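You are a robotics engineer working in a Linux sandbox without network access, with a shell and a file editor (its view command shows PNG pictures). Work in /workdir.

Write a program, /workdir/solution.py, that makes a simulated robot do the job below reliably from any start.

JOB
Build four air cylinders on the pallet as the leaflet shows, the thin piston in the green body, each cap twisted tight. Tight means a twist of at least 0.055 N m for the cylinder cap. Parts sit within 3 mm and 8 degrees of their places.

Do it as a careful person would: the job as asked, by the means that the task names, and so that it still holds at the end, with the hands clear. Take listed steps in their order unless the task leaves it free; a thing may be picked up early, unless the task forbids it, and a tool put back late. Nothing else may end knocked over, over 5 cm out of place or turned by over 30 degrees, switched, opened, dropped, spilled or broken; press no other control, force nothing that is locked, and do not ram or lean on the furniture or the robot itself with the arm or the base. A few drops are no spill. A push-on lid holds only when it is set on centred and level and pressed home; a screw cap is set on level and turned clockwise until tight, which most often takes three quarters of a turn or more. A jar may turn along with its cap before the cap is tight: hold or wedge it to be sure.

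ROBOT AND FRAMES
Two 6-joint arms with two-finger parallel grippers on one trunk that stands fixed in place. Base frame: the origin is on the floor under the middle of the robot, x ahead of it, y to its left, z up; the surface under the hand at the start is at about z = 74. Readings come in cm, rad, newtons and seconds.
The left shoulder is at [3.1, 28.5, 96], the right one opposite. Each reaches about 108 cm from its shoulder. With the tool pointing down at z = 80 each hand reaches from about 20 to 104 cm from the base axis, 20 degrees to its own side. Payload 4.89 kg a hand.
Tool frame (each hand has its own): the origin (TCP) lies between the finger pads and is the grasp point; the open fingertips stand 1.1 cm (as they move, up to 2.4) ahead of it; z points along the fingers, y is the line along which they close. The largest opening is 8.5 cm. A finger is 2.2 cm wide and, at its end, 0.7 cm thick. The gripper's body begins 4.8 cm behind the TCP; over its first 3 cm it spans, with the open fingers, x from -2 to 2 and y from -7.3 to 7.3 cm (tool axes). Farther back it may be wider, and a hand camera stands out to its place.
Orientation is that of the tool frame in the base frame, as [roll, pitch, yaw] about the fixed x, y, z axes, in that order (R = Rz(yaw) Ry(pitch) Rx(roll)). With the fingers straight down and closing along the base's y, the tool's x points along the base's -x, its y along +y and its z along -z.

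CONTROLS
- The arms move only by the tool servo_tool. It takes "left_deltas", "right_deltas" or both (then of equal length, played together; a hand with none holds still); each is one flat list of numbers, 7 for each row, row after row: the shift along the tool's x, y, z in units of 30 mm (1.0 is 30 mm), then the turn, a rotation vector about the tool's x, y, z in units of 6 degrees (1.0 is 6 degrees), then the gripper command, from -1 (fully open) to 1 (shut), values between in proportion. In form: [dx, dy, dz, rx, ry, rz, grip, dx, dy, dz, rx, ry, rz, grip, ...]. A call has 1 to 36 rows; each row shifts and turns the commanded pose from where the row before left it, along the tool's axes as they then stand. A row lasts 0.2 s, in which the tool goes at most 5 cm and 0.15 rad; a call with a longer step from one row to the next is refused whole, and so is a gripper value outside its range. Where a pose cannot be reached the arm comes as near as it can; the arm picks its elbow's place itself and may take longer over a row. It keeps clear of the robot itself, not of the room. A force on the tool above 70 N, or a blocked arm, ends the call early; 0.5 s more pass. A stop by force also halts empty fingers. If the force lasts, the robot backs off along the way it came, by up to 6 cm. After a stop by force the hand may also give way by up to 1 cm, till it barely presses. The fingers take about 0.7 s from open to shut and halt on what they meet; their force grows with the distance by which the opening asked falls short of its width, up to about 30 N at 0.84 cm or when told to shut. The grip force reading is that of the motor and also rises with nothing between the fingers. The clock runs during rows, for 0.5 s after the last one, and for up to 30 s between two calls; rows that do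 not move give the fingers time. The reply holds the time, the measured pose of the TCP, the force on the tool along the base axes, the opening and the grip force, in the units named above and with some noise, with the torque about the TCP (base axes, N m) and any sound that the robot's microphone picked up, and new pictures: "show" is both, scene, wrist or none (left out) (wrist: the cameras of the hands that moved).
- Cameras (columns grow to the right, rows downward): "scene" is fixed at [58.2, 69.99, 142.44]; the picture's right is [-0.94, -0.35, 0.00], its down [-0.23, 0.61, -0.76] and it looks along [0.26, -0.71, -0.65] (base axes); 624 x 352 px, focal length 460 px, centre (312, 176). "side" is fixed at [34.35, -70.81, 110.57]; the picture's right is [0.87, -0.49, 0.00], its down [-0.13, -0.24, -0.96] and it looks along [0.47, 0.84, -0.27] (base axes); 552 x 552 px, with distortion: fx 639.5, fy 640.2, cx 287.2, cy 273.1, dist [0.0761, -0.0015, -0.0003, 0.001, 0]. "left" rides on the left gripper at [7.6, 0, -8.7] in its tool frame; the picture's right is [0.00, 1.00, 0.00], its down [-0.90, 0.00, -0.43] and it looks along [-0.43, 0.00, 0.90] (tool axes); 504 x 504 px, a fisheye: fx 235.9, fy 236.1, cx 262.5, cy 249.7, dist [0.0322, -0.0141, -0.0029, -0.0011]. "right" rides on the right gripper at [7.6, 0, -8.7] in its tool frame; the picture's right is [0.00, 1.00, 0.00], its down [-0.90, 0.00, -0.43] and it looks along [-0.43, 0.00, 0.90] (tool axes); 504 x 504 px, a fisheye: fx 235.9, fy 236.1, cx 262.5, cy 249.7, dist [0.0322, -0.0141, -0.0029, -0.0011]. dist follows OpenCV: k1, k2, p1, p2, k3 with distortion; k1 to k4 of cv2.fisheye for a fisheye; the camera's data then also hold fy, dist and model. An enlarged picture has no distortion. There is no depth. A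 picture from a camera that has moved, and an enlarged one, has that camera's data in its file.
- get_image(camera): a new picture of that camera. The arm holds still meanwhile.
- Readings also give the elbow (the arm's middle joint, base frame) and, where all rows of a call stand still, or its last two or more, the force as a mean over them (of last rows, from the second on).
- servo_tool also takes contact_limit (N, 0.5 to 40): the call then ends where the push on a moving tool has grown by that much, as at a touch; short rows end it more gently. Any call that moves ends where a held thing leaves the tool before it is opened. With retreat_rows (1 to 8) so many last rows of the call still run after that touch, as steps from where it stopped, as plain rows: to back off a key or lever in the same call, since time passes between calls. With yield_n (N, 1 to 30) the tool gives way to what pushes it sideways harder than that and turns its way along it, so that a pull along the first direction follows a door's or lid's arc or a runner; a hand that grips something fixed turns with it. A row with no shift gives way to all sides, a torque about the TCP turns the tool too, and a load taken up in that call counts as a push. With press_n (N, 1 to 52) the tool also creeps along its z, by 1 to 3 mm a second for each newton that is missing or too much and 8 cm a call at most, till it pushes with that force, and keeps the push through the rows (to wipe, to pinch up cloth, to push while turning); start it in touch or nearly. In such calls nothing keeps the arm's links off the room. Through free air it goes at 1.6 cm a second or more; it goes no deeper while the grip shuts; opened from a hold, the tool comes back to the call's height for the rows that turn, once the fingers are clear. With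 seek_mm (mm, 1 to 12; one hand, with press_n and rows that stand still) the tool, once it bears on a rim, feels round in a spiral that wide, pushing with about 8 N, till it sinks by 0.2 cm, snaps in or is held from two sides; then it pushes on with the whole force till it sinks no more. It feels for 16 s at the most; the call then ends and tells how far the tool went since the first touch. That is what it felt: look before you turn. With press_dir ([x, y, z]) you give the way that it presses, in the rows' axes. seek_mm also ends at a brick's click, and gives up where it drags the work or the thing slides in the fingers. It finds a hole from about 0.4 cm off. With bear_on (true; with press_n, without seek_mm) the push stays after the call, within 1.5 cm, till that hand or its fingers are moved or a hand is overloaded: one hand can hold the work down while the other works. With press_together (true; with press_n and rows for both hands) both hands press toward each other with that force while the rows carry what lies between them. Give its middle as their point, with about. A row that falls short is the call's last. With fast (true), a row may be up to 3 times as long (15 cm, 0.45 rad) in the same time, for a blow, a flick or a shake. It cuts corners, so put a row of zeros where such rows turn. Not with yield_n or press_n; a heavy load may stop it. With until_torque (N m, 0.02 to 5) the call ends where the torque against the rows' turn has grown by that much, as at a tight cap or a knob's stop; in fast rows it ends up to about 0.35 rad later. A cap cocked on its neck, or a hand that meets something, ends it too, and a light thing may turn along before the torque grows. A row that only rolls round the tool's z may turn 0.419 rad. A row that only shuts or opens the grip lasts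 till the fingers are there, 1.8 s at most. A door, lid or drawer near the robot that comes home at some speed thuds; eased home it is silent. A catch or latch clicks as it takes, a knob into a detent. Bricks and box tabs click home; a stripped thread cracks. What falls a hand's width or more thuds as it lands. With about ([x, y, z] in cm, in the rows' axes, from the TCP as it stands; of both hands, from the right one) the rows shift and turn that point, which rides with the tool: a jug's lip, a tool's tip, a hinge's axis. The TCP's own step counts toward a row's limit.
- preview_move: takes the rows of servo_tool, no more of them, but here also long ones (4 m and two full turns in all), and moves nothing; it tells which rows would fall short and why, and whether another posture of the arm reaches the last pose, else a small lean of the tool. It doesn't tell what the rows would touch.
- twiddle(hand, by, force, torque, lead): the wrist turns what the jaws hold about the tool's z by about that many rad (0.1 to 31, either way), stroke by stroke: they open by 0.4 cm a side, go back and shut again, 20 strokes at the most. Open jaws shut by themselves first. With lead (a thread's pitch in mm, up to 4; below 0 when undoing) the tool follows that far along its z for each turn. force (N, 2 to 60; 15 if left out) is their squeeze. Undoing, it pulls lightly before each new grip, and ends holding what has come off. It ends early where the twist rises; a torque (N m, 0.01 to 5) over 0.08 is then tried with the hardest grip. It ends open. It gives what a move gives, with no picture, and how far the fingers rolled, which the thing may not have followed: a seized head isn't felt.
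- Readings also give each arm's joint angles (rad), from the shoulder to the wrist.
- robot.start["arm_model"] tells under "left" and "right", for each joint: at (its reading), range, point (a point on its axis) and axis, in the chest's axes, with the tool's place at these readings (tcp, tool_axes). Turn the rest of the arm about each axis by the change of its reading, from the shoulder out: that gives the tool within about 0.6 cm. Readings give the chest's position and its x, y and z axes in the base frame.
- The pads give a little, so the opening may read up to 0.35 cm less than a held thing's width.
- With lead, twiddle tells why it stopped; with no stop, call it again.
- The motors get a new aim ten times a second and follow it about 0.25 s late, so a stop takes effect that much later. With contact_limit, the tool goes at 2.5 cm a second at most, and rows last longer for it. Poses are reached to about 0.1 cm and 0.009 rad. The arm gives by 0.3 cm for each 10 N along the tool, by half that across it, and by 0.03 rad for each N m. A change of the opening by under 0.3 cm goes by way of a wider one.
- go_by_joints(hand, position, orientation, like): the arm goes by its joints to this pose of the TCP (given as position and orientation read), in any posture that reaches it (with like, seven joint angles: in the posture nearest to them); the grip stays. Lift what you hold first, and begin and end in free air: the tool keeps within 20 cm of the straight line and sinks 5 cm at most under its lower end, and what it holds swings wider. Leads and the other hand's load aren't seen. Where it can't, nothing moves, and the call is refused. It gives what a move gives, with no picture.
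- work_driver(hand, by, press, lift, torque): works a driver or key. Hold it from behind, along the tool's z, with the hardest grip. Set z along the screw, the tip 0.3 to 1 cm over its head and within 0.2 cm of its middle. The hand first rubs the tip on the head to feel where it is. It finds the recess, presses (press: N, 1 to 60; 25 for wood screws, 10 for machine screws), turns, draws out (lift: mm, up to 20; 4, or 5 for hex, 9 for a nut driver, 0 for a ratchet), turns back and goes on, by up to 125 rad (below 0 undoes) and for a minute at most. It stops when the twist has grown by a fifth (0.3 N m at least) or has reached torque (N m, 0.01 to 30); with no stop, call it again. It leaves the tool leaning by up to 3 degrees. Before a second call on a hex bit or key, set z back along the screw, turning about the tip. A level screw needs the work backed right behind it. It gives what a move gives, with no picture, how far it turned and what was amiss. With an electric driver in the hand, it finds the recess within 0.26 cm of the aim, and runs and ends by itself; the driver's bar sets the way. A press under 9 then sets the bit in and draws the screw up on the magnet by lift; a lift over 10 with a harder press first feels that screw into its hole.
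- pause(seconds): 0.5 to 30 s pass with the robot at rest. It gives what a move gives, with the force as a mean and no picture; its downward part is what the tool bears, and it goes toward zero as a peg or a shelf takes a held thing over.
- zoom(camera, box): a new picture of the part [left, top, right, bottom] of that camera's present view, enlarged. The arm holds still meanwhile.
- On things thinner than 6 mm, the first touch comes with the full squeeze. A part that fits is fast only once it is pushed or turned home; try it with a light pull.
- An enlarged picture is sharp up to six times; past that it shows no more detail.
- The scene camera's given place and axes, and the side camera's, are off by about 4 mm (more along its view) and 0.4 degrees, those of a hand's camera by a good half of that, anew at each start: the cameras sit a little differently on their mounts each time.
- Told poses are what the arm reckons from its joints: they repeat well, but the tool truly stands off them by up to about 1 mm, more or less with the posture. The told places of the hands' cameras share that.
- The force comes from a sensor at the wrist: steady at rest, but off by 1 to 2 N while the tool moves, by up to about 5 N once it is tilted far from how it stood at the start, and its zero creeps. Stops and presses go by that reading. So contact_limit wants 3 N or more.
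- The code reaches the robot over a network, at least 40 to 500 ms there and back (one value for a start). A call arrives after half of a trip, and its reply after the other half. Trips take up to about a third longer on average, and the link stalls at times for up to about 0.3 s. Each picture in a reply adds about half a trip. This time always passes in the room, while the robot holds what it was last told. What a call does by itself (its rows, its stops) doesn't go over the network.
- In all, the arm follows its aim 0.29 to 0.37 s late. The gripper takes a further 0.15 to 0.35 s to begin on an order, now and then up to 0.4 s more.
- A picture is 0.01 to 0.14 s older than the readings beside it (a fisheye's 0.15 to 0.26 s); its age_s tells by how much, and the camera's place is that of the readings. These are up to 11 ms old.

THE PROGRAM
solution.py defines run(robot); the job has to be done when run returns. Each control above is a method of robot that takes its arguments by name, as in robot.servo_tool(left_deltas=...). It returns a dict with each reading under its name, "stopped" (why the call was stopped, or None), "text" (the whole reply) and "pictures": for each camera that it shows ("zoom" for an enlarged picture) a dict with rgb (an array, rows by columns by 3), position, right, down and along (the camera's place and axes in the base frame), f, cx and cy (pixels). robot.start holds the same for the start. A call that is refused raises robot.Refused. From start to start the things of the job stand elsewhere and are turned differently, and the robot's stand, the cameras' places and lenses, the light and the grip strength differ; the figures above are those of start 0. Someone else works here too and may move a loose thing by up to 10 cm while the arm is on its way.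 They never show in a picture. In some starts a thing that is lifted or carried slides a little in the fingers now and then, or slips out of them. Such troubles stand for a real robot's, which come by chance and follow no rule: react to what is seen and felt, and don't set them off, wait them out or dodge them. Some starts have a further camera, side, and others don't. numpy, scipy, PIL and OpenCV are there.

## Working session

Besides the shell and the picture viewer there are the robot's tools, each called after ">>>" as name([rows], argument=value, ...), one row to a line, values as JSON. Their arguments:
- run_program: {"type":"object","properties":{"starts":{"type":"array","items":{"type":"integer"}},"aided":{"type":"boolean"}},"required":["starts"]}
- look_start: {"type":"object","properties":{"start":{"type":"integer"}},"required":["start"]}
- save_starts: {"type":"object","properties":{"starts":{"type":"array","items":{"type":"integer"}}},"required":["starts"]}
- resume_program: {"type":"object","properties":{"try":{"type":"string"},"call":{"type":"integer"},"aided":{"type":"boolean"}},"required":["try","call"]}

Start 0 reads:
time: 0.0
left_position: [52.99, 18.34, 104.5]
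left_orientation: [3.141, 0.0, -3.141]
left_ft_force: [0.0, 0.0, 0.0]
left_ft_torque: [0.0, 0.0, 0.0]
left_finger_gap: 8.51
left_gripper_force: 0.1
left_joint angles: [0.209, 0.068, 0.0, 1.752, 1.82, 1.571, 0.209]
left_elbow: [8.69, 40.71, 138.38]
right_position: [64.55, -23.69, 108.98]
right_orientation: [-3.14, -0.002, -3.138]
right_ft_force: [0.0, 0.0, 0.0]
right_ft_torque: [0.0, 0.0, 0.0]
right_finger_gap: 8.51
right_gripper_force: 0.1
right_joint angles: [0.084, 0.258, 0.0, 1.41, 1.669, 1.573, 0.08]
right_elbow: [16.8, -40.4, 137.1]
chest position: [-0.0, -0.0, 96.0]
chest axes: [[1.0, 0.0, 0.0], [0.0, 1.0, 0.0], [0.0, 0.0, 1.0]]
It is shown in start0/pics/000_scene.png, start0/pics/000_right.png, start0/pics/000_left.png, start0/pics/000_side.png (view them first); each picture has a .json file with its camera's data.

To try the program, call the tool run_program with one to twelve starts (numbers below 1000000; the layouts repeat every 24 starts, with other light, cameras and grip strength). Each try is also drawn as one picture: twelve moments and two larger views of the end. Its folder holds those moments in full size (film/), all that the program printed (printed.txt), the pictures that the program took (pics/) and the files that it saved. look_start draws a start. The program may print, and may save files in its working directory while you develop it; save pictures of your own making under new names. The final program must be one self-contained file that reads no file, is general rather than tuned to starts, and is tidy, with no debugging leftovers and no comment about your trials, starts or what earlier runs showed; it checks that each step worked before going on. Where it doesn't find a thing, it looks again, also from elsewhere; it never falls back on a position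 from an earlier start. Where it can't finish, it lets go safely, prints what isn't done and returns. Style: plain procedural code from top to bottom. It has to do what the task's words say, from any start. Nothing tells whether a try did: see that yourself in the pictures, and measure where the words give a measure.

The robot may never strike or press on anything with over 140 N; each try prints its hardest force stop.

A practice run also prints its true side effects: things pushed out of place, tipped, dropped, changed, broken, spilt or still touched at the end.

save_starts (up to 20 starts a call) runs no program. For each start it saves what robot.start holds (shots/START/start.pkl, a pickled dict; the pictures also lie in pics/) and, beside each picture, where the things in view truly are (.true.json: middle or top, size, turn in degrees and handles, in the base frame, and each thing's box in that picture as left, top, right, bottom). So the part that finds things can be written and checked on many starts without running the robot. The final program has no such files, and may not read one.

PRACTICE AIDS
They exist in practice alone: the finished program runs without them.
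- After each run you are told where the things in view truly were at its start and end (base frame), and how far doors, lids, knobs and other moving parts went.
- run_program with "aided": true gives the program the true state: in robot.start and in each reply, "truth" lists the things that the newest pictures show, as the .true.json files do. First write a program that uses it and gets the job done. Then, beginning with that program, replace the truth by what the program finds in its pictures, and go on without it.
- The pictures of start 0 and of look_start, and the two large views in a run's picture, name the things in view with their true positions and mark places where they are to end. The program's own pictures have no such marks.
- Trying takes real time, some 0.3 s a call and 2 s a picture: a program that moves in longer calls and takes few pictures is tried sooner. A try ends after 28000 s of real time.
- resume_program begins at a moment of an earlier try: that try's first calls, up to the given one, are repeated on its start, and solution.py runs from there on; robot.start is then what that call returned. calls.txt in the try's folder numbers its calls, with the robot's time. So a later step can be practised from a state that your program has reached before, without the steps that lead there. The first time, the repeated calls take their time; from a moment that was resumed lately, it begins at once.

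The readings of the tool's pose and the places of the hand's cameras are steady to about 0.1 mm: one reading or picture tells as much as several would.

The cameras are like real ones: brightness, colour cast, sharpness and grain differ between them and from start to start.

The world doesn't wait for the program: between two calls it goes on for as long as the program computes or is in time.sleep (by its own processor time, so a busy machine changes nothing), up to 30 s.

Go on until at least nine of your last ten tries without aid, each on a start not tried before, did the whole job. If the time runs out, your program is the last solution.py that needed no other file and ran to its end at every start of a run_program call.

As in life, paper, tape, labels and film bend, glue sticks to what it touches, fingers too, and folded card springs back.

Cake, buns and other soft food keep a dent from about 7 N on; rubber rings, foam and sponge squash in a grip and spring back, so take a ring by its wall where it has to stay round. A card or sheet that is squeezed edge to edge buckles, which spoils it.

```bash
cd /workdir; ls -laR . | head -60; cat start0/pics/*.json | head -200; nproc; free -g
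```

```text
.:
total 16
drwxr-xr-x  4 agent agent 4096 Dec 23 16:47 .
drwxr-xr-x 22 root  root  4096 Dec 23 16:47 ..
drwxr-xr-x  2 agent agent 4096 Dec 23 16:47 pics
drwxr-xr-x  3 agent agent 4096 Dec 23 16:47 start0

./pics:
total 8
drwxr-xr-x 2 agent agent 4096 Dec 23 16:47 .
drwxr-xr-x 4 agent agent 4096 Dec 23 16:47 ..

./start0:
total 12
drwxr-xr-x 3 agent agent 4096 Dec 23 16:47 .
drwxr-xr-x 4 agent agent 4096 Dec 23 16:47 ..
drwxr-xr-x 2 agent agent 4096 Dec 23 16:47 pics

./start0/pics:
total 1328
drwxr-xr-x 2 agent agent   4096 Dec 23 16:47 .
drwxr-xr-x 3 agent agent   4096 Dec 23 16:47 ..
-rw-r--r-- 1 agent agent    270 Jan  1  1970 000_left.json
-rw-r--r-- 1 agent agent 278126 Jan  1  1970 000_left.png
-rw-r--r-- 1 agent agent    274 Jan  1  1970 000_right.json
-rw-r--r-- 1 agent agent 327493 Jan  1  1970 000_right.png
-rw-r--r-- 1 agent agent    196 Jan  1  1970 000_scene.json
-rw-r--r-- 1 agent agent 359192 Jan  1  1970 000_scene.png
-rw-r--r-- 1 agent agent    275 Jan  1  1970 000_side.json
-rw-r--r-- 1 agent agent 367088 Jan  1  1970 000_side.png
{"position": [45.47, 18.35, 113.29], "right": [0.0014, 1.0, 0.0001], "down": [0.9029, -0.0013, 0.4299], "along": [0.4299, -0.0005, -0.9029], "f": 235.9, "cx": 262.5, "cy": 249.7, "fy": 236.1, "dist": [0.0322, -0.0141, -0.0029, -0.0011], "model": "fisheye", "age_s": 0.2}{"position": [57.02, -23.77, 117.71], "right": [-0.0013, 1.0, -0.0012], "down": [0.9035, 0.0017, 0.4286], "along": [0.4286, -0.0005, -0.9035], "f": 235.9, "cx": 262.5, "cy": 249.7, "fy": 236.1, "dist": [0.0322, -0.0141, -0.0029, -0.0011], "model": "fisheye", "age_s": 0.191}{"position": [58.2, 69.99, 142.44], "right": [-0.9378, -0.3472, 0.0], "down": [-0.2269, 0.6129, -0.7568], "along": [0.2628, -0.7097, -0.6536], "f": 459.6, "cx": 312.0, "cy": 176.0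, "age_s": 0.048}{"position": [34.35, -70.81, 110.57], "right": [0.8701, -0.4929, 0.0], "down": [-0.1341, -0.2368, -0.9623], "along": [0.4743, 0.8373, -0.2721], "f": 639.5, "cx": 287.2, "cy": 273.1, "fy": 640.2, "dist": [0.0761, -0.0015, -0.0003, 0.001, 0], "model": "radial", "age_s": 0.049}2
               total        used        free      shared  buff/cache   available
Mem:               3           0           3           0           0           3
Swap:              0           0           0
```

View /workdir/start0/pics/000_scene.png

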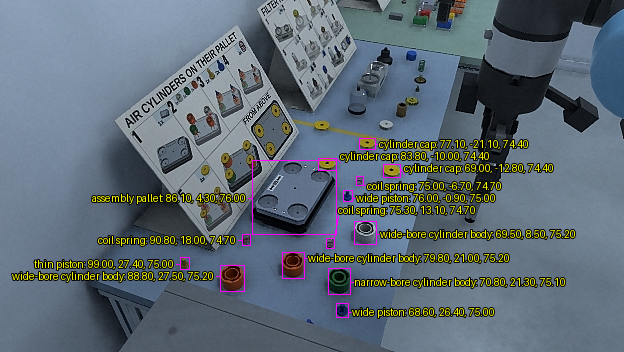

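View /workdir/start0/pics/000_right.png

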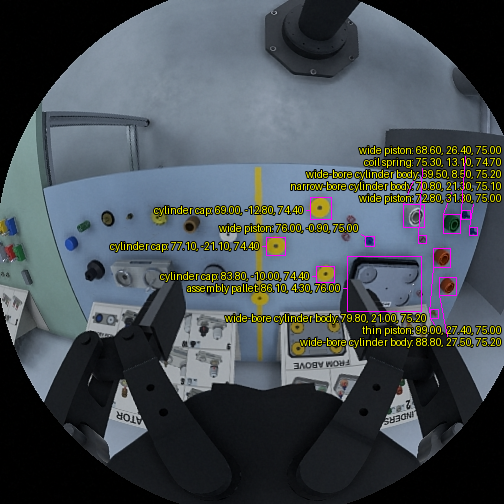

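View /workdir/start0/pics/000_left.png

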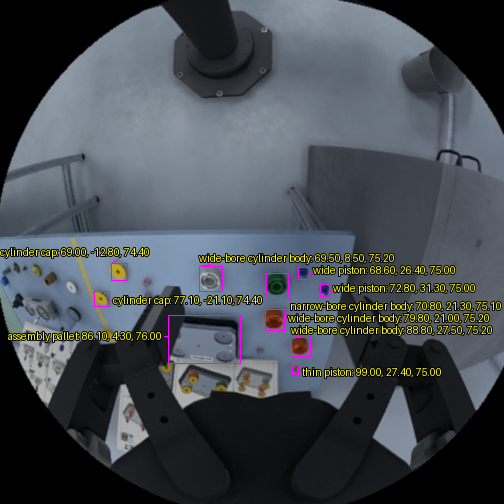

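View /workdir/start0/pics/000_side.png

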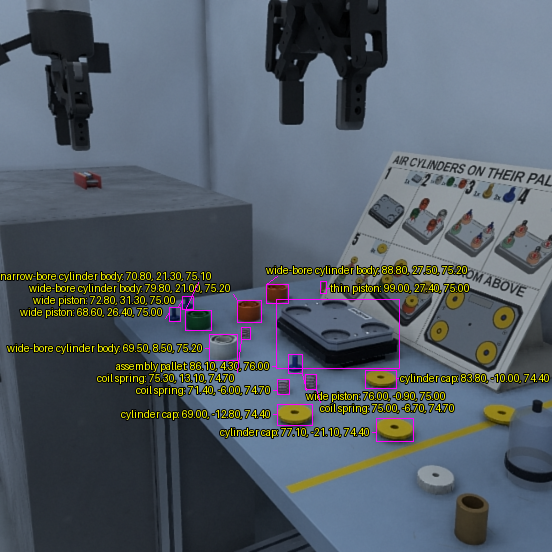

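>>> save_starts(starts=[0,1,2,3,4,5,6,7,8,9,10,11])

```text
shots/0: start.pkl, pics/000_scene.true.json, pics/000_right.true.json, pics/000_left.true.json, pics/000_side.true.json
shots/1: start.pkl, pics/000_scene.true.json, pics/000_right.true.json, pics/000_left.true.json, pics/000_side.true.json
shots/2: start.pkl, pics/000_scene.true.json, pics/000_right.true.json, pics/000_left.true.json, pics/000_side.true.json
shots/3: start.pkl, pics/000_scene.true.json, pics/000_right.true.json, pics/000_left.true.json, pics/000_side.true.json
shots/4: start.pkl, pics/000_scene.true.json, pics/000_right.true.json, pics/000_left.true.json, pics/000_side.true.json
shots/5: start.pkl, pics/000_scene.true.json, pics/000_right.true.json, pics/000_left.true.json, pics/000_side.true.json
shots/6: start.pkl, pics/000_scene.true.json, pics/000_right.true.json, pics/000_left.true.json, pics/000_side.true.json
shots/7: start.pkl, pics/000_scene.true.json, pics/000_right.true.json, pics/000_left.true.json, pics/000_side.true.json
shots/8: start.pkl, pics/000_scene.true.json, pics/000_right.true.json, pics/000_left.true.json, pics/000_side.true.json
shots/9: start.pkl, pics/000_scene.true.json, pics/000_right.true.json, pics/000_left.true.json, pics/000_side.true.json
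shots/10: start.pkl, pics/000_scene.true.json, pics/000_right.true.json, pics/000_left.true.json, pics/000_side.true.json
shots/11: start.pkl, pics/000_scene.true.json, pics/000_right.true.json, pics/000_left.true.json, pics/000_side.true.json
```

```bash
cd /workdir; ls shots shots/0 shots/0/pics; python3 -c "
import pickle
d=pickle.load(open('shots/0/start.pkl','rb'))
for k,v in d.items():
    if k=='pictures':
        for c,p in v.items(): print(c,{a:(b.shape if hasattr(b,'shape') and a=='rgb' else b) for a,b in p.items()})
    else: print(k,':',v)
"; cat shots/0/pics/*scene*.true.json; python3 --version; pip list 2>/dev/null
```

```text
shots:
0
1
10
11
2
3
4
5
6
7
8
9

shots/0:
pics
start.pkl

shots/0/pics:
000_left.json
000_left.png
000_left.true.json
000_right.json
000_right.png
000_right.true.json
000_scene.json
000_scene.png
000_scene.true.json
000_side.json
000_side.png
000_side.true.json
stopped : None
text : time: 0.0
left_position: [52.99, 18.34, 104.5]
left_orientation: [3.141, 0.0, -3.141]
left_ft_force: [0.0, 0.0, 0.0]
left_ft_torque: [0.0, 0.0, 0.0]
left_finger_gap: 8.51
left_gripper_force: 0.1
left_joint angles: [0.209, 0.068, 0.0, 1.752, 1.82, 1.571, 0.209]
left_elbow: [8.69, 40.71, 138.38]
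right_position: [64.55, -23.69, 108.98]
right_orientation: [-3.14, -0.002, -3.138]
right_ft_force: [0.0, 0.0, 0.0]
right_ft_torque: [0.0, 0.0, 0.0]
right_finger_gap: 8.51
right_gripper_force: 0.1
right_joint angles: [0.084, 0.258, 0.0, 1.41, 1.669, 1.573, 0.08]
right_elbow: [16.8, -40.4, 137.1]
chest position: [-0.0, -0.0, 96.0]
chest axes: [[1.0, 0.0, 0.0], [0.0, 1.0, 0.0], [0.0, 0.0, 1.0]]
time : 0.0
left_position : [52.99, 18.34, 104.5]
left_orientation : [3.141, 0.0, -3.141]
left_ft_force : [0.0, 0.0, 0.0]
left_ft_torque : [0.0, 0.0, 0.0]
left_finger_gap : 8.51
left_gripper_force : 0.1
left_joint angles : [0.209, 0.068, 0.0, 1.752, 1.82, 1.571, 0.209]
left_elbow : [8.69, 40.71, 138.38]
right_position : [64.55, -23.69, 108.98]
right_orientation : [-3.14, -0.002, -3.138]
right_ft_force : [0.0, 0.0, 0.0]
right_ft_torque : [0.0, 0.0, 0.0]
right_finger_gap : 8.51
right_gripper_force : 0.1
right_joint angles : [0.084, 0.258, 0.0, 1.41, 1.669, 1.573, 0.08]
right_elbow : [16.8, -40.4, 137.1]
chest position : [-0.0, -0.0, 96.0]
chest axes : [[1.0, 0.0, 0.0], [0.0, 1.0, 0.0], [0.0, 0.0, 1.0]]
scene {'position': array([ 58.2 ,  69.99, 142.44]), 'right': array([-0.9378, -0.3472,  0.    ]), 'down': array([-0.2269,  0.6129, -0.7568]), 'along': array([ 0.2628, -0.7097, -0.6536]), 'f': 459.6, 'cx': 312.0, 'cy': 176.0, 'age_s': 0.048, 'rgb': (352, 624, 3)}
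right {'position': array([ 57.02, -23.77, 117.71]), 'right': array([-0.0013,  1.    , -0.0012]), 'down': array([0.9035, 0.0017, 0.4286]), 'along': array([ 4.286e-01, -5.000e-04, -9.035e-01]), 'f': 235.9, 'cx': 262.5, 'cy': 249.7, 'fy': 236.1, 'dist': array([ 0.0322, -0.0141, -0.0029, -0.0011]), 'model': 'fisheye', 'age_s': 0.191, 'rgb': (504, 504, 3)}
left {'position': array([ 45.47,  18.35, 113.29]), 'right': array([1.4e-03, 1.0e+00, 1.0e-04]), 'down': array([ 0.9029, -0.0013,  0.4299]), 'along': array([ 4.299e-01, -5.000e-04, -9.029e-01]), 'f': 235.9, 'cx': 262.5, 'cy': 249.7, 'fy': 236.1, 'dist': array([ 0.0322, -0.0141, -0.0029, -0.0011]), 'model': 'fisheye', 'age_s': 0.2, 'rgb': (504, 504, 3)}
side {'position': array([ 34.35, -70.81, 110.57]), 'right': array([ 0.8701, -0.4929,  0.    ]), 'down': array([-0.1341, -0.2368, -0.9623]), 'along': array([ 0.4743,  0.8373, -0.2721]), 'f': 639.5, 'cx': 287.2, 'cy': 273.1, 'fy': 640.2, 'dist': array([ 0.0761, -0.0015, -0.0003,  0.001 ,  0.    ]), 'model': 'radial', 'age_s': 0.049, 'rgb': (552, 552, 3)}
arm_model : {'left': {'at': [0.20909, 0.06824, 0.0, 1.75283, 1.82108, 1.5708, 0.20926], 'range': [[-2.96706, 2.96706], [-1.65806, 1.95477], [0.0, 0.0], [0.03491, 2.86234], [-1.15192, 4.76475], [-2.96706, 2.96706], [-3.05433, 3.05433]], 'point': [[6.0, 42.0, 0.0], [3.14, 28.5, 0.0], [3.14, 28.5, 0.0], [8.69, 40.71, 42.4], [45.84, 32.83, 32.69], [43.2, 20.41, 32.69], [52.99, 18.33, 22.69]], 'axis': [[0.0, 0.0, -1.0], [0.2076, 0.9782, 0.0], [0.0, 0.0, 0.0], [0.2076, 0.9782, 0.0], [-0.2076, -0.9782, 0.0], [0.9782, -0.2076, 0.0], [0.0, 0.0, 1.0]], 'slides': [False, False, False, False, False, False, False], 'tcp': [52.99, 18.33, 8.49], 'tool_axes': [[-1.0, -0.0002, 0.0], [-0.0002, 1.0, 0.0], [0.0, 0.0, -1.0]]}, 'right': {'at': [0.08308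, 0.25901, 0.0, 1.41092, 1.66853, 1.57184, 0.08011], 'range': [[-2.96706, 2.96706], [-1.65806, 1.95477], [0.0, 0.0], [0.03491, 2.86234], [-1.15192, 4.76475], [-2.96706, 2.96706], [-3.05433, 3.05433]], 'point': [[6.0, -42.0, 0.0], [4.85, -28.25, 0.0], [4.85, -28.25, 0.0], [16.79, -40.4, 41.08], [55.66, -37.16, 37.2], [54.61, -24.5, 37.2], [64.56, -23.69, 27.18]], 'axis': [[0.0, 0.0, 1.0], [-0.083, 0.9965, 0.0], [0.0, 0.0, 0.0], [-0.083, 0.9965, 0.0], [0.083, -0.9965, 0.0], [-0.9965, -0.083, 0.0015], [-0.0014, -0.0012, -1.0]], 'slides': [False, False, False, False, False, False, False], 'tcp': [64.54, -23.7, 12.98], 'tool_axes': [[-1.0, -0.003, 0.0014], [-0.003, 1.0, -0.0012], [-0.0014, -0.0012, -1.0]]}}
{"time_s": 0.0, "things": [{"name": "assembly pallet", "centre": [86.1, 4.3, 76.0], "size": [12.2, 17.6, 4.1], "yaw": -3.0, "tilt": 0, "foot_top_z": [74.0, 78.1], "box": [252, 160, 336, 234]}, {"name": "wide-bore cylinder body", "centre": [79.8, 21.0, 75.2], "size": [4.0, 4.0, 2.5], "yaw": -180.0, "tilt": 0, "foot_top_z": [74.0, 76.5], "box": [282, 252, 304, 278]}, {"name": "wide piston", "centre": [76.0, -0.9, 75.0], "size": [2.0, 2.0, 2.1], "yaw": 28.0, "tilt": 0, "foot_top_z": [74.0, 76.1], "box": [343, 190, 352, 201]}, {"name": "coil spring", "centre": [75.0, -6.7, 74.7], "size": [1.5, 1.5, 1.4], "yaw": -164.0, "tilt": 0, "foot_top_z": [74.0, 75.4], "box": [356, 176, 363, 185]}, {"name": "narrow-bore cylinder body", "centre": [70.8, 21.3, 75.1], "size": [4.0, 4.0, 2.2], "yaw": -1.0, "tilt": 0, "foot_top_z": [74.0, 76.2], "box": [328, 268, 350, 294]}, {"name": "thin piston", "centre": [99.0, 27.4, 75.0], "size": [1.6, 1.6, 2.1], "yaw": 6.0, "tilt": 0, "foot_top_z": [74.0, 76.1], "box": [180, 257, 189, 269]}, {"name": "coil spring", "centre": [90.8, 18.0, 74.7], "size":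 [1.5, 1.5, 1.4], "yaw": -93.0, "tilt": 0, "foot_top_z": [74.0, 75.4], "box": [242, 234, 250, 245]}, {"name": "wide-bore cylinder body", "centre": [69.5, 8.5, 75.2], "size": [4.0, 4.0, 2.5], "yaw": 21.0, "tilt": 0, "foot_top_z": [74.0, 76.5], "box": [354, 221, 376, 244]}, {"name": "wide piston", "centre": [72.8, 31.3, 75.0], "size": [2.0, 2.0, 2.1], "yaw": 113.0, "tilt": 0, "foot_top_z": [74.0, 76.1]}, {"name": "coil spring", "centre": [75.3, 13.1, 74.7], "size": [1.5, 1.5, 1.4], "yaw": 69.0, "tilt": 0, "foot_top_z": [74.0, 75.4], "box": [326, 238, 334, 248]}, {"name": "wide-bore cylinder body", "centre": [88.8, 27.5, 75.2], "size": [4.0, 4.0, 2.5], "yaw": -82.0, "tilt": 0, "foot_top_z": [74.0, 76.5], "box": [220, 265, 244, 291]}, {"name": "wide piston", "centre": [68.6, 26.4, 75.0], "size": [2.0, 2.0, 2.1], "yaw": -11.0, "tilt": 0, "foot_top_z": [74.0, 76.1], "box": [336, 303, 348, 317]}, {"name": "coil spring", "centre": [71.4, -6.0, 74.7], "size": [1.5, 1.5, 1.4], "yaw": 150.0, "tilt": 0, "foot_top_z": [74.0, 75.4]}, {"name": "cylinder cap", "centre": [83.8, -10.0, 74.4], "size": [4.0, 4.0, 0.8], "yaw": 140.0, "tilt": 0, "foot_top_z": [74.0, 74.8], "box": [318, 158, 336, 170]}, {"name": "cylinder cap", "centre": [77.1, -21.1, 74.4], "size": [4.0, 4.0, 0.8], "yaw": -144.0, "tilt": 0, "foot_top_z": [74.0, 74.8], "box": [359, 138, 375, 149]}, {"name": "cylinder cap", "centre": [69.0, -12.8, 74.4], "size": [4.0, 4.0, 0.8], "yaw": 57.0, "tilt": 0, "foot_top_z": [74.0, 74.8], "box": [383, 164, 400, 177]}]}Python 3.13.15
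```

```bash
cd /workdir; cat > solution.py <<'E'
def run(robot):
    robot.zoom(camera="scene", box=[105,20,310,255])
    robot.zoom(camera="scene", box=[140,30,250,140])
    robot.zoom(camera="scene", box=[200,30,310,140])
    robot.zoom(camera="scene", box=[130,110,240,220])
    robot.zoom(camera="scene", box=[200,80,310,190])
    robot.zoom(camera="scene", box=[240,150,350,260])
    robot.zoom(camera="scene", box=[280,215,390,325])
    robot.zoom(camera="side", box=[330,145,552,400])
    robot.zoom(camera="side", box=[370,160,470,260])
    robot.zoom(camera="side", box=[452,160,552,260])
    robot.zoom(camera="side", box=[335,230,445,340])
    robot.zoom(camera="side", box=[420,260,552,392])
    robot.zoom(camera="side", box=[260,280,410,430])
    robot.zoom(camera="side", box=[160,270,270,380])
E
python3 - <<'E'
from PIL import Image
import glob
ims=[Image.open(f'/workdir/shots/{i}/pics/000_scene.png') for i in range(12)]
W=Image.new('RGB',(624*3,352*4))
for i,m in enumerate(ims): W.paste(m,((i%3)*624,(i//3)*352))
W.save('/workdir/m.png')
E
```

```text
(no output)
```

>>> run_program(starts=[0])

```text
start 0: the program ran to its end; ended at 5 s after 14 calls; force stops 0; side effects: none; picture: runs/002_start0/film.png
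truly, at the start (base frame, cm): assembly pallet middle [86.1, 4.3, 76.0], turned -3.0 degrees; wide-bore cylinder body middle [79.8, 21.0, 75.2], turned -180.0 degrees; wide piston middle [76.0, -0.9, 75.0], turned 28.0 degrees; coil spring middle [75.0, -6.7, 74.7], turned -164.0 degrees; narrow-bore cylinder body middle [70.8, 21.3, 75.1], turned -1.0 degrees; thin piston middle [99.0, 27.4, 75.0], turned 6.0 degrees; coil spring middle [90.8, 18.0, 74.7], turned -93.0 degrees; wide-bore cylinder body middle [69.5, 8.5, 75.2], turned 21.0 degrees; wide piston middle [72.8, 31.3, 75.0], turned 113.0 degrees; coil spring middle [75.3, 13.1, 74.7], turned 69.0 degrees; wide-bore cylinder body middle [88.8, 27.5, 75.2], turned -82.0 degrees; wide piston middle [68.6, 26.4, 75.0], turned -11.0 degrees; coil spring middle [71.4, -6.0, 74.7], turned 150.0 degrees; cylinder cap middle [83.8, -10.0, 74.4], turned 140.0 degrees; cylinder cap middle [77.1, -21.1, 74.4], turned -144.0 degrees; cylinder cap middle [69.0, -12.8, 74.4], turned 57.0 degrees
truly, at the end (base frame, cm): assembly pallet middle [86.1, 4.3, 76.0], turned -3.0 degrees; wide-bore cylinder body middle [79.8, 21.0, 75.2], turned -180.0 degrees; wide piston middle [76.0, -0.9, 75.0], turned 28.0 degrees; coil spring middle [75.0, -6.7, 74.7], turned -164.0 degrees; narrow-bore cylinder body middle [70.8, 21.3, 75.1], turned -1.0 degrees; thin piston middle [99.0, 27.4, 75.0], turned 6.0 degrees; coil spring middle [90.8, 18.0, 74.7], turned -93.0 degrees; wide-bore cylinder body middle [69.5, 8.5, 75.2], turned 21.0 degrees; wide piston middle [72.8, 31.3, 75.0], turned 113.0 degrees; coil spring middle [75.3, 13.1, 74.7], turned 69.0 degrees; wide-bore cylinder body middle [88.8, 27.5, 75.2], turned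 -82.0 degrees; wide piston middle [68.6, 26.4, 75.0], turned -11.0 degrees; coil spring middle [71.4, -6.0, 74.7], turned 150.0 degrees; cylinder cap middle [83.8, -10.0, 74.4], turned 140.0 degrees; cylinder cap middle [77.1, -21.1, 74.4], turned -144.0 degrees; cylinder cap middle [69.0, -12.8, 74.4], turned 57.0 degrees
```

View /workdir/m.png

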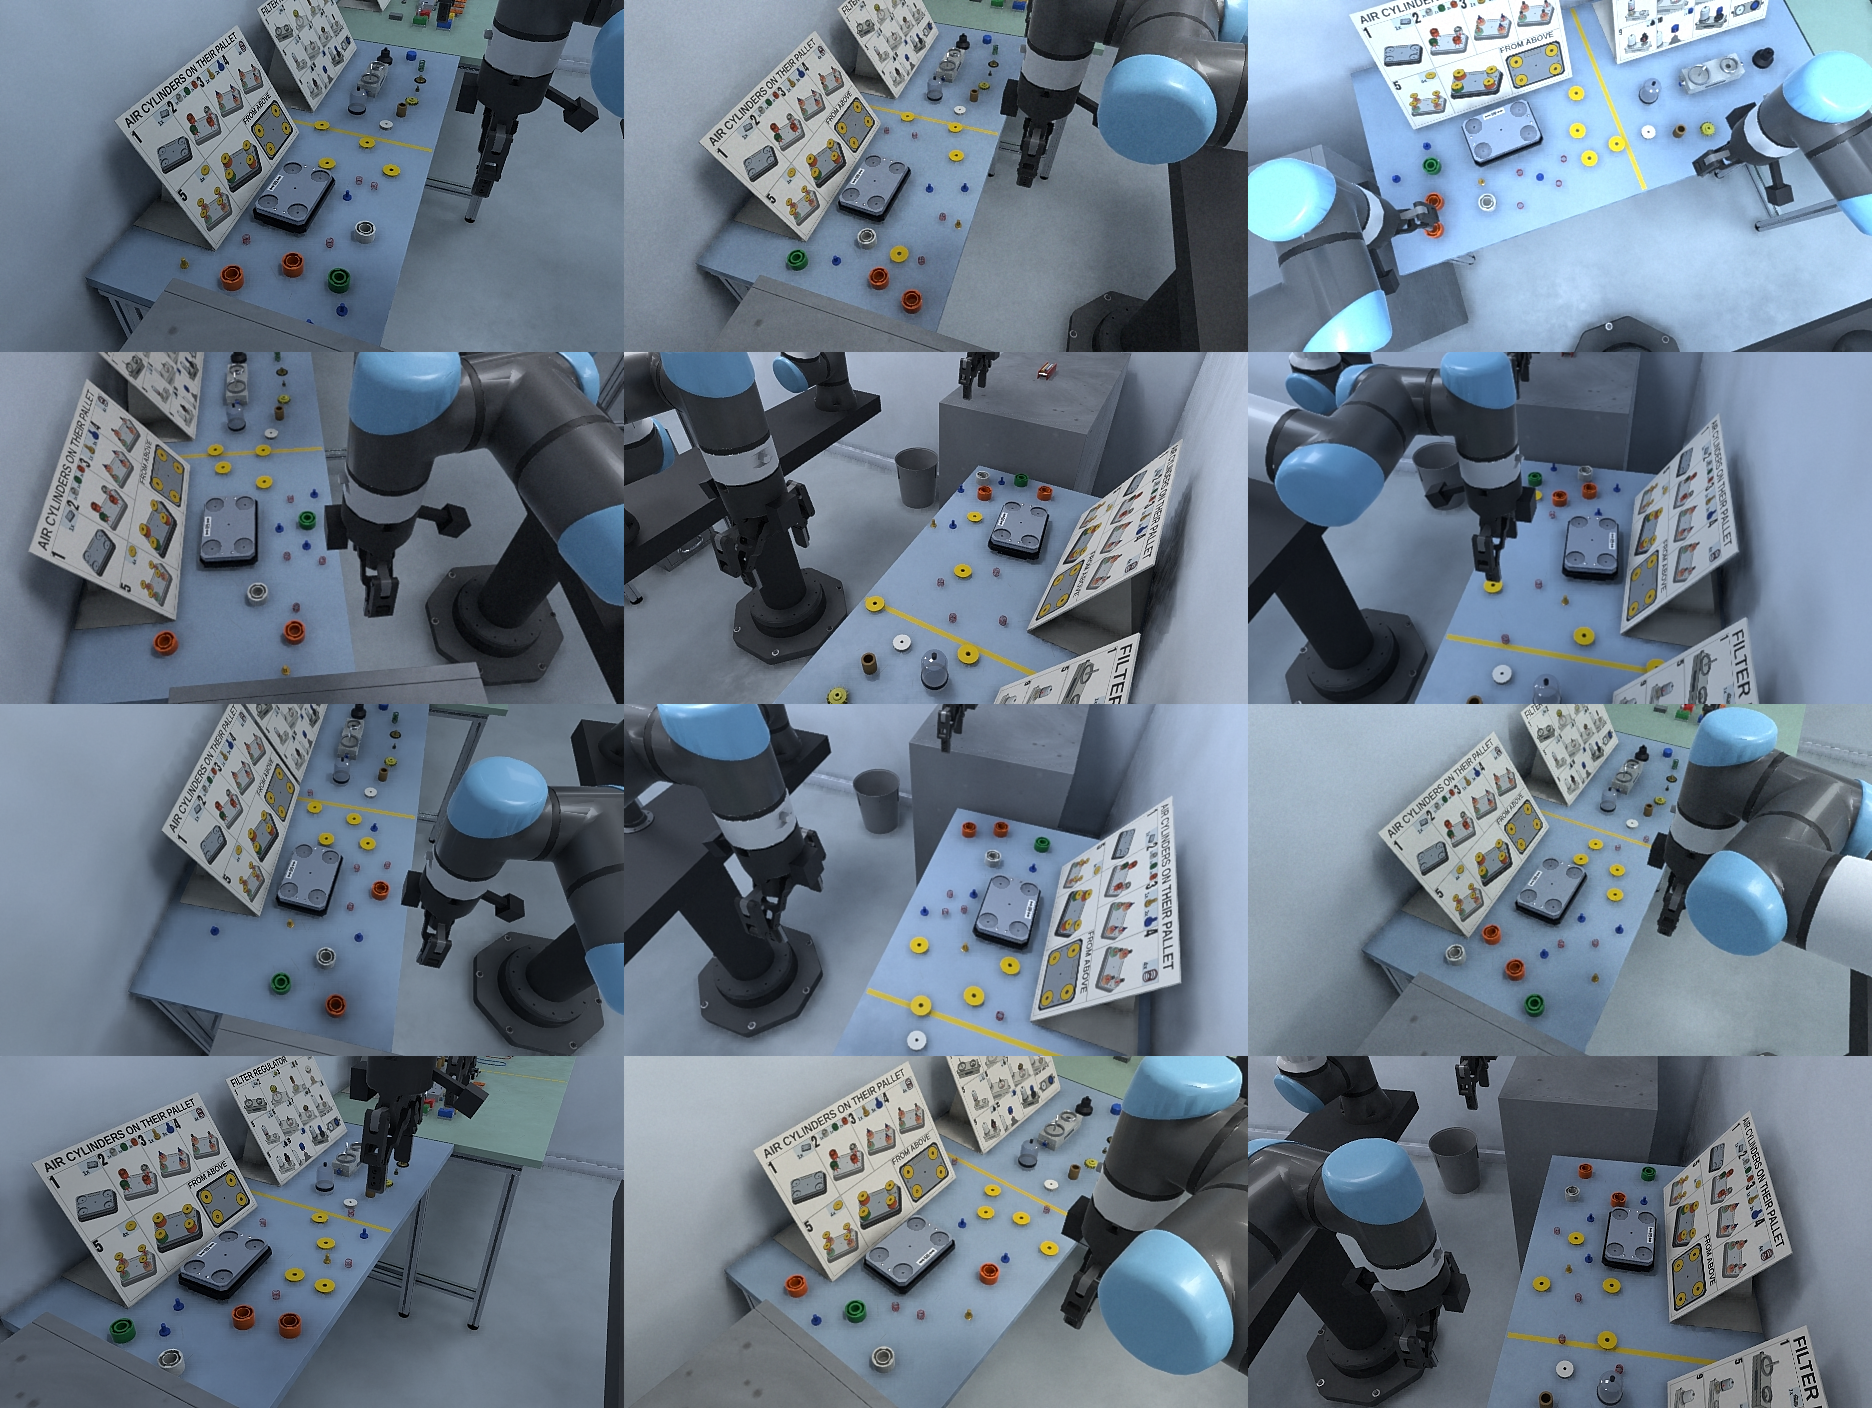

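```bash
cd /workdir; ls -R runs/002_start0 | head -70; cat runs/002_start0/calls.txt; python3 -c "
from PIL import Image
import glob
for f in sorted(glob.glob('runs/002_start0/pics/*.png')): print(f, Image.open(f).size)"; cat runs/002_start0/pics/001*.json
```

```text
runs/002_start0:
calls.txt
film
film.png
pics
printed.txt
solution.py

runs/002_start0/film:
00_0s.png
01_0s.png
02_0s.png
03_0s.png
04_0s.png
05_0s.png
06_5s.png
07_5s.png
08_5s.png
09_5s.png
10_5s.png
11_5s.png

runs/002_start0/pics:
000_left.json
000_left.png
000_right.json
000_right.png
000_scene.json
000_scene.png
000_side.json
000_side.png
001_zoom.json
001_zoom.png
002_zoom.json
002_zoom.png
003_zoom.json
003_zoom.png
004_zoom.json
004_zoom.png
005_zoom.json
005_zoom.png
006_zoom.json
006_zoom.png
007_zoom.json
007_zoom.png
008_zoom.json
008_zoom.png
009_zoom.json
009_zoom.png
010_zoom.json
010_zoom.png
011_zoom.json
011_zoom.png
012_zoom.json
012_zoom.png
013_zoom.json
013_zoom.png
014_zoom.json
014_zoom.png
1 0.2 s zoom
2 0.5 s zoom
3 0.9 s zoom
4 1.3 s zoom
5 1.6 s zoom
6 2.0 s zoom
7 2.4 s zoom
8 2.8 s zoom
9 3.1 s zoom
10 3.5 s zoom
11 3.9 s zoom
12 4.2 s zoom
13 4.6 s zoom
14 5.0 s zoom
runs/002_start0/pics/000_left.png (504, 504)
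runs/002_start0/pics/000_right.png (504, 504)
runs/002_start0/pics/000_scene.png (624, 352)
runs/002_start0/pics/000_side.png (552, 552)
runs/002_start0/pics/001_zoom.png (624, 352)
runs/002_start0/pics/002_zoom.png (624, 352)
runs/002_start0/pics/003_zoom.png (624, 352)
runs/002_start0/pics/004_zoom.png (624, 352)
runs/002_start0/pics/005_zoom.png (624, 352)
runs/002_start0/pics/006_zoom.png (624, 352)
runs/002_start0/pics/007_zoom.png (624, 352)
runs/002_start0/pics/008_zoom.png (552, 552)
runs/002_start0/pics/009_zoom.png (552, 552)
runs/002_start0/pics/010_zoom.png (552, 552)
runs/002_start0/pics/011_zoom.png (552, 552)
runs/002_start0/pics/012_zoom.png (552, 552)
runs/002_start0/pics/013_zoom.png (552, 552)
runs/002_start0/pics/014_zoom.png (552, 552)
{"position": [58.2, 69.99, 142.44], "right": [-0.9378, -0.3472, 0.0], "down": [-0.2269, 0.6129, -0.7568], "along": [0.2628, -0.7097, -0.6536], "f": 688.4, "cx": 467.3, "cy": 233.7, "age_s": 0.041}
```

```bash
cd /workdir; cat > mont.py <<'E'
import sys
from PIL import Image, ImageDraw
def mont(files,out,cols=3,scale=1.0,label=True):
    ims=[Image.open(f).convert('RGB') if isinstance(f,str) else f for f in files]
    w=max(i.size[0] for i in ims); h=max(i.size[1] for i in ims)
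    w=int(w*scale);h=int(h*scale)
    rows=(len(ims)+cols-1)//cols
    W=Image.new('RGB',(w*cols,h*rows))
    for k,m in enumerate(ims):
        m=m.resize((int(m.size[0]*scale),int(m.size[1]*scale)),Image.LANCZOS)
        if label and isinstance(files[k],str):
            ImageDraw.Draw(m).text((2,2),files[k].split('/')[-1],fill=(255,255,0))
        W.paste(m,((k%cols)*w,(k//cols)*h))
    W.save(out)
if __name__=='__main__':
    mont(sys.argv[4:],sys.argv[1],int(sys.argv[2]),float(sys.argv[3]))
E
P=runs/002_start0/pics; python3 mont.py m.png 2 1.3 $P/00[2-7]_zoom.png; python3 mont.py m2.png 3 1.1 $P/009_zoom.png $P/01[0-4]_zoom.png
```

```text
(no output)
```

View /workdir/m.png

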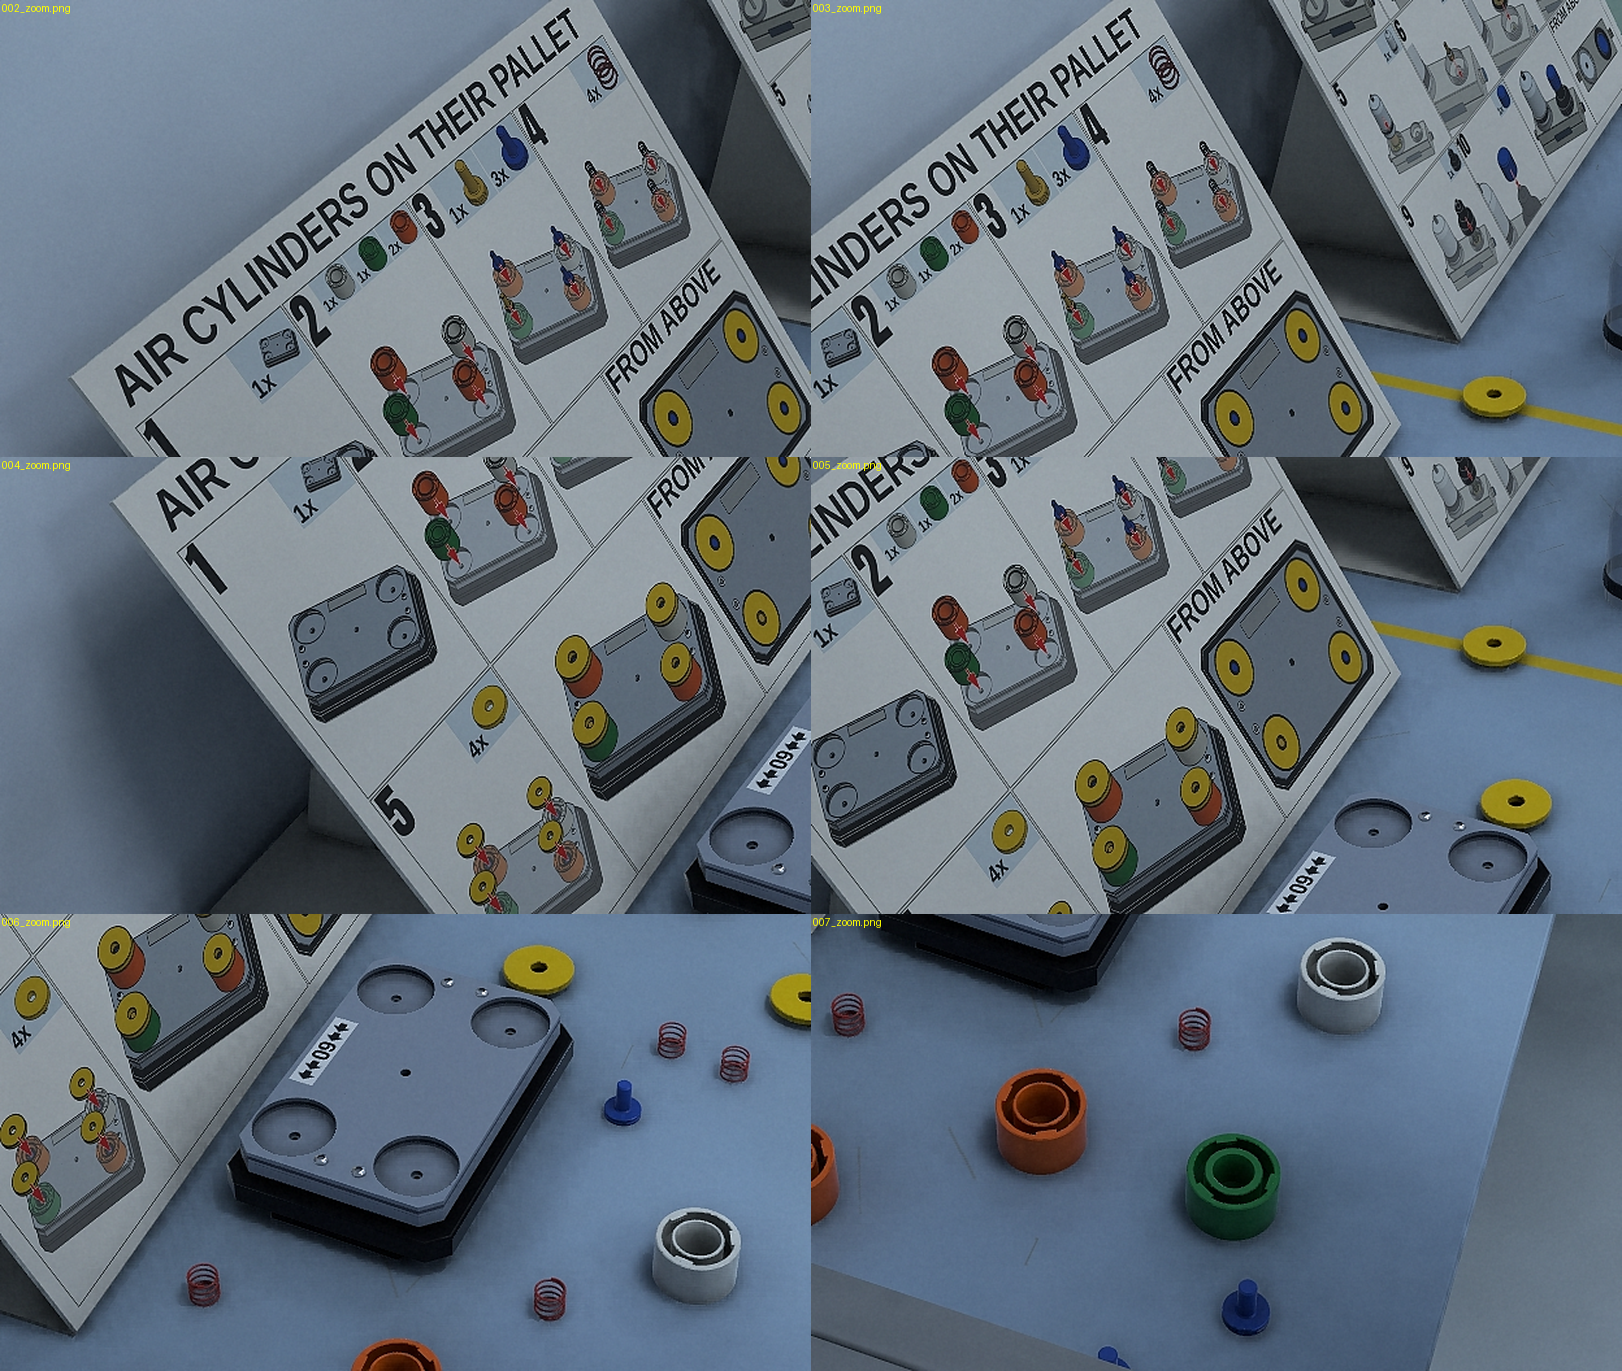

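View /workdir/m2.png

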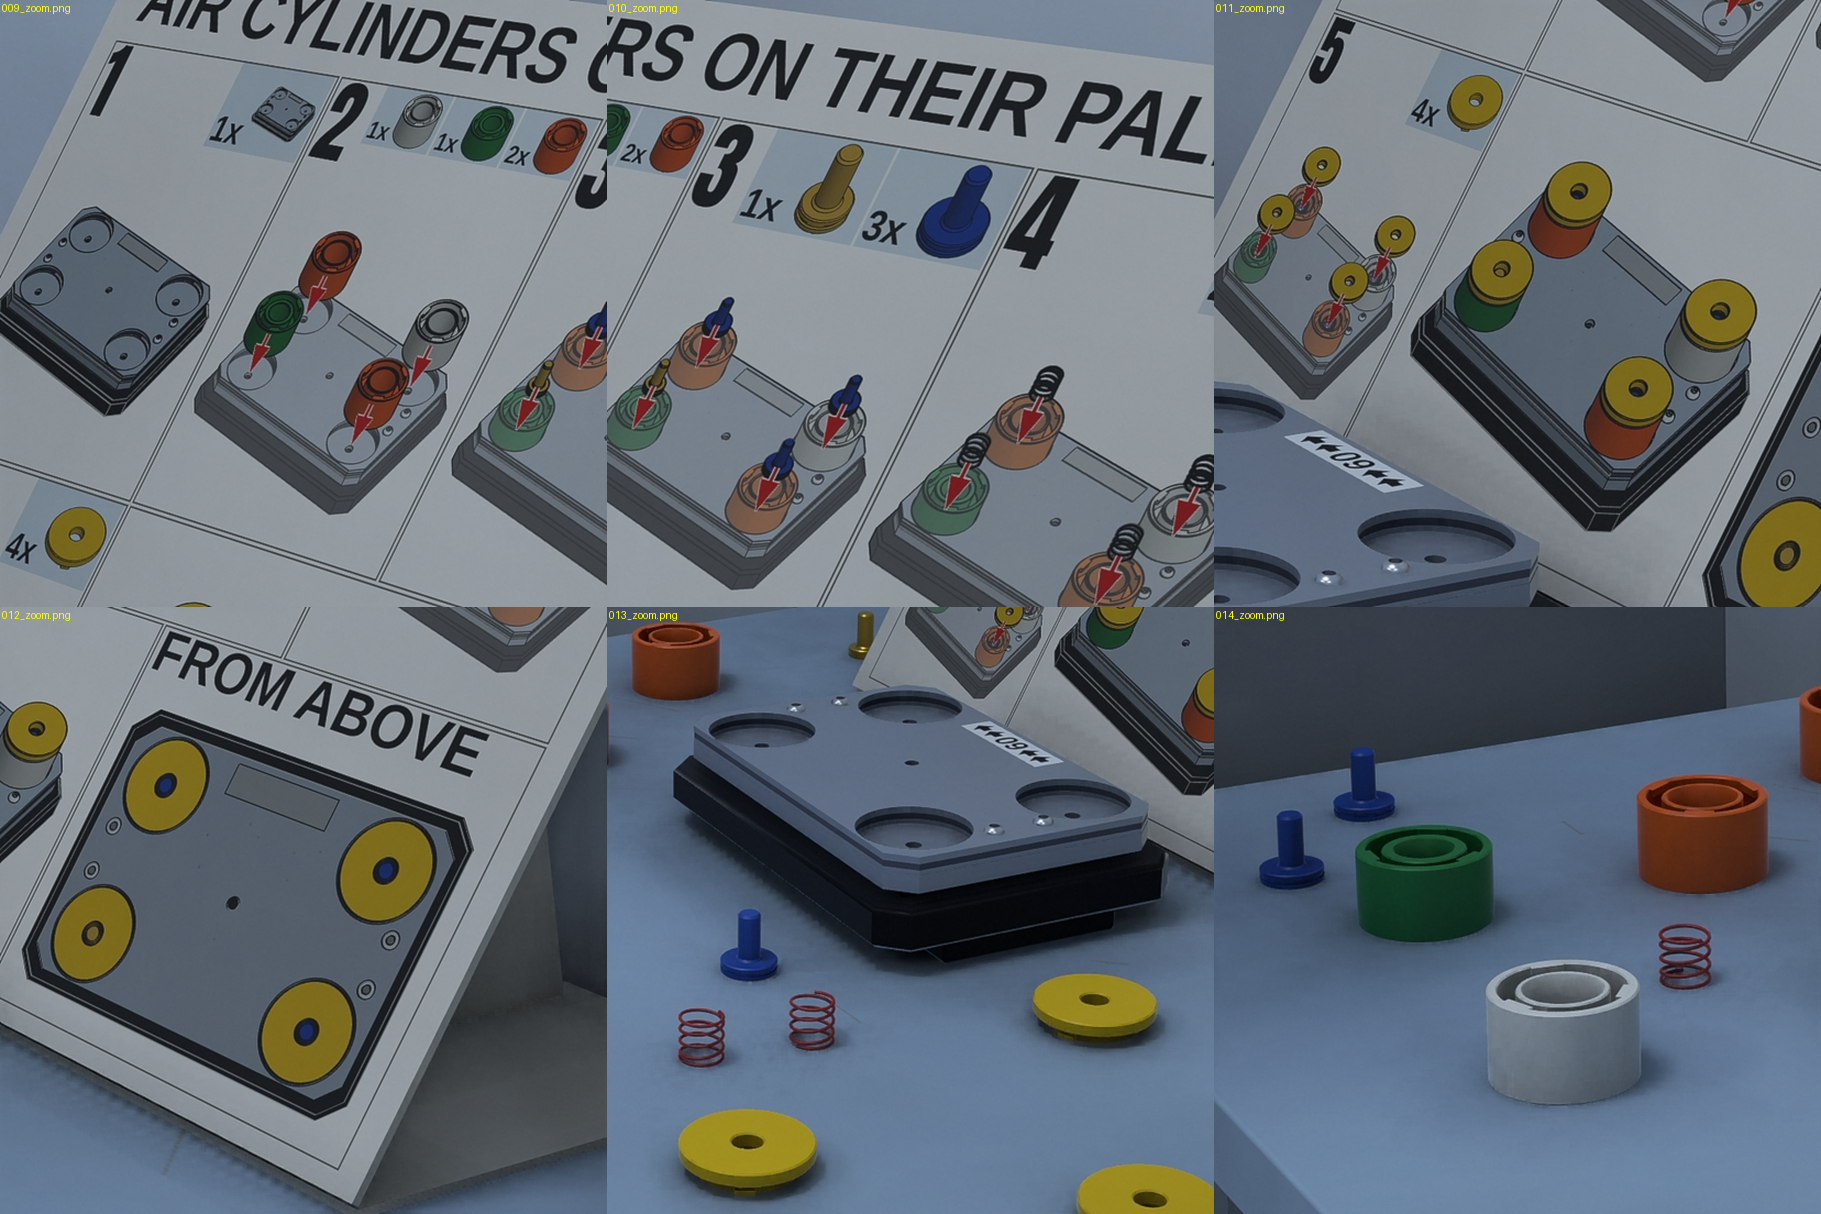

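>>> look_start(start=2)

```text
time: 0.0
left_position: [57.81, 33.21, 107.18]
left_orientation: [3.141, 0.0, 3.141]
left_ft_force: [0.0, 0.0, 0.0]
left_ft_torque: [0.0, 0.0, 0.0]
left_finger_gap: 8.5
left_gripper_force: 0.0
left_joint angles: [-0.089, 0.052, 0.0, 1.7, 1.752, 1.571, -0.089]
left_elbow: [8.29, 41.49, 138.41]
right_position: [51.95, -21.18, 105.2]
right_orientation: [-3.142, 0.002, 3.142]
right_ft_force: [0.0, 0.0, 0.0]
right_ft_torque: [0.0, 0.0, 0.0]
right_finger_gap: 8.5
right_gripper_force: 0.0
right_joint angles: [0.155, 0.01, 0.0, 1.794, 1.806, 1.571, 0.155]
right_elbow: [6.38, -41.21, 138.49]
chest position: [0.0, 0.01, 96.0]
chest axes: [[1.0, 0.0, 0.0], [0.0, 1.0, 0.0], [0.0, 0.0, 1.0]]
pictures: runs/003_start2/pics/000_scene.png, runs/003_start2/pics/000_right.png, runs/003_start2/pics/000_left.png, runs/003_start2/pics/000_side.png
```

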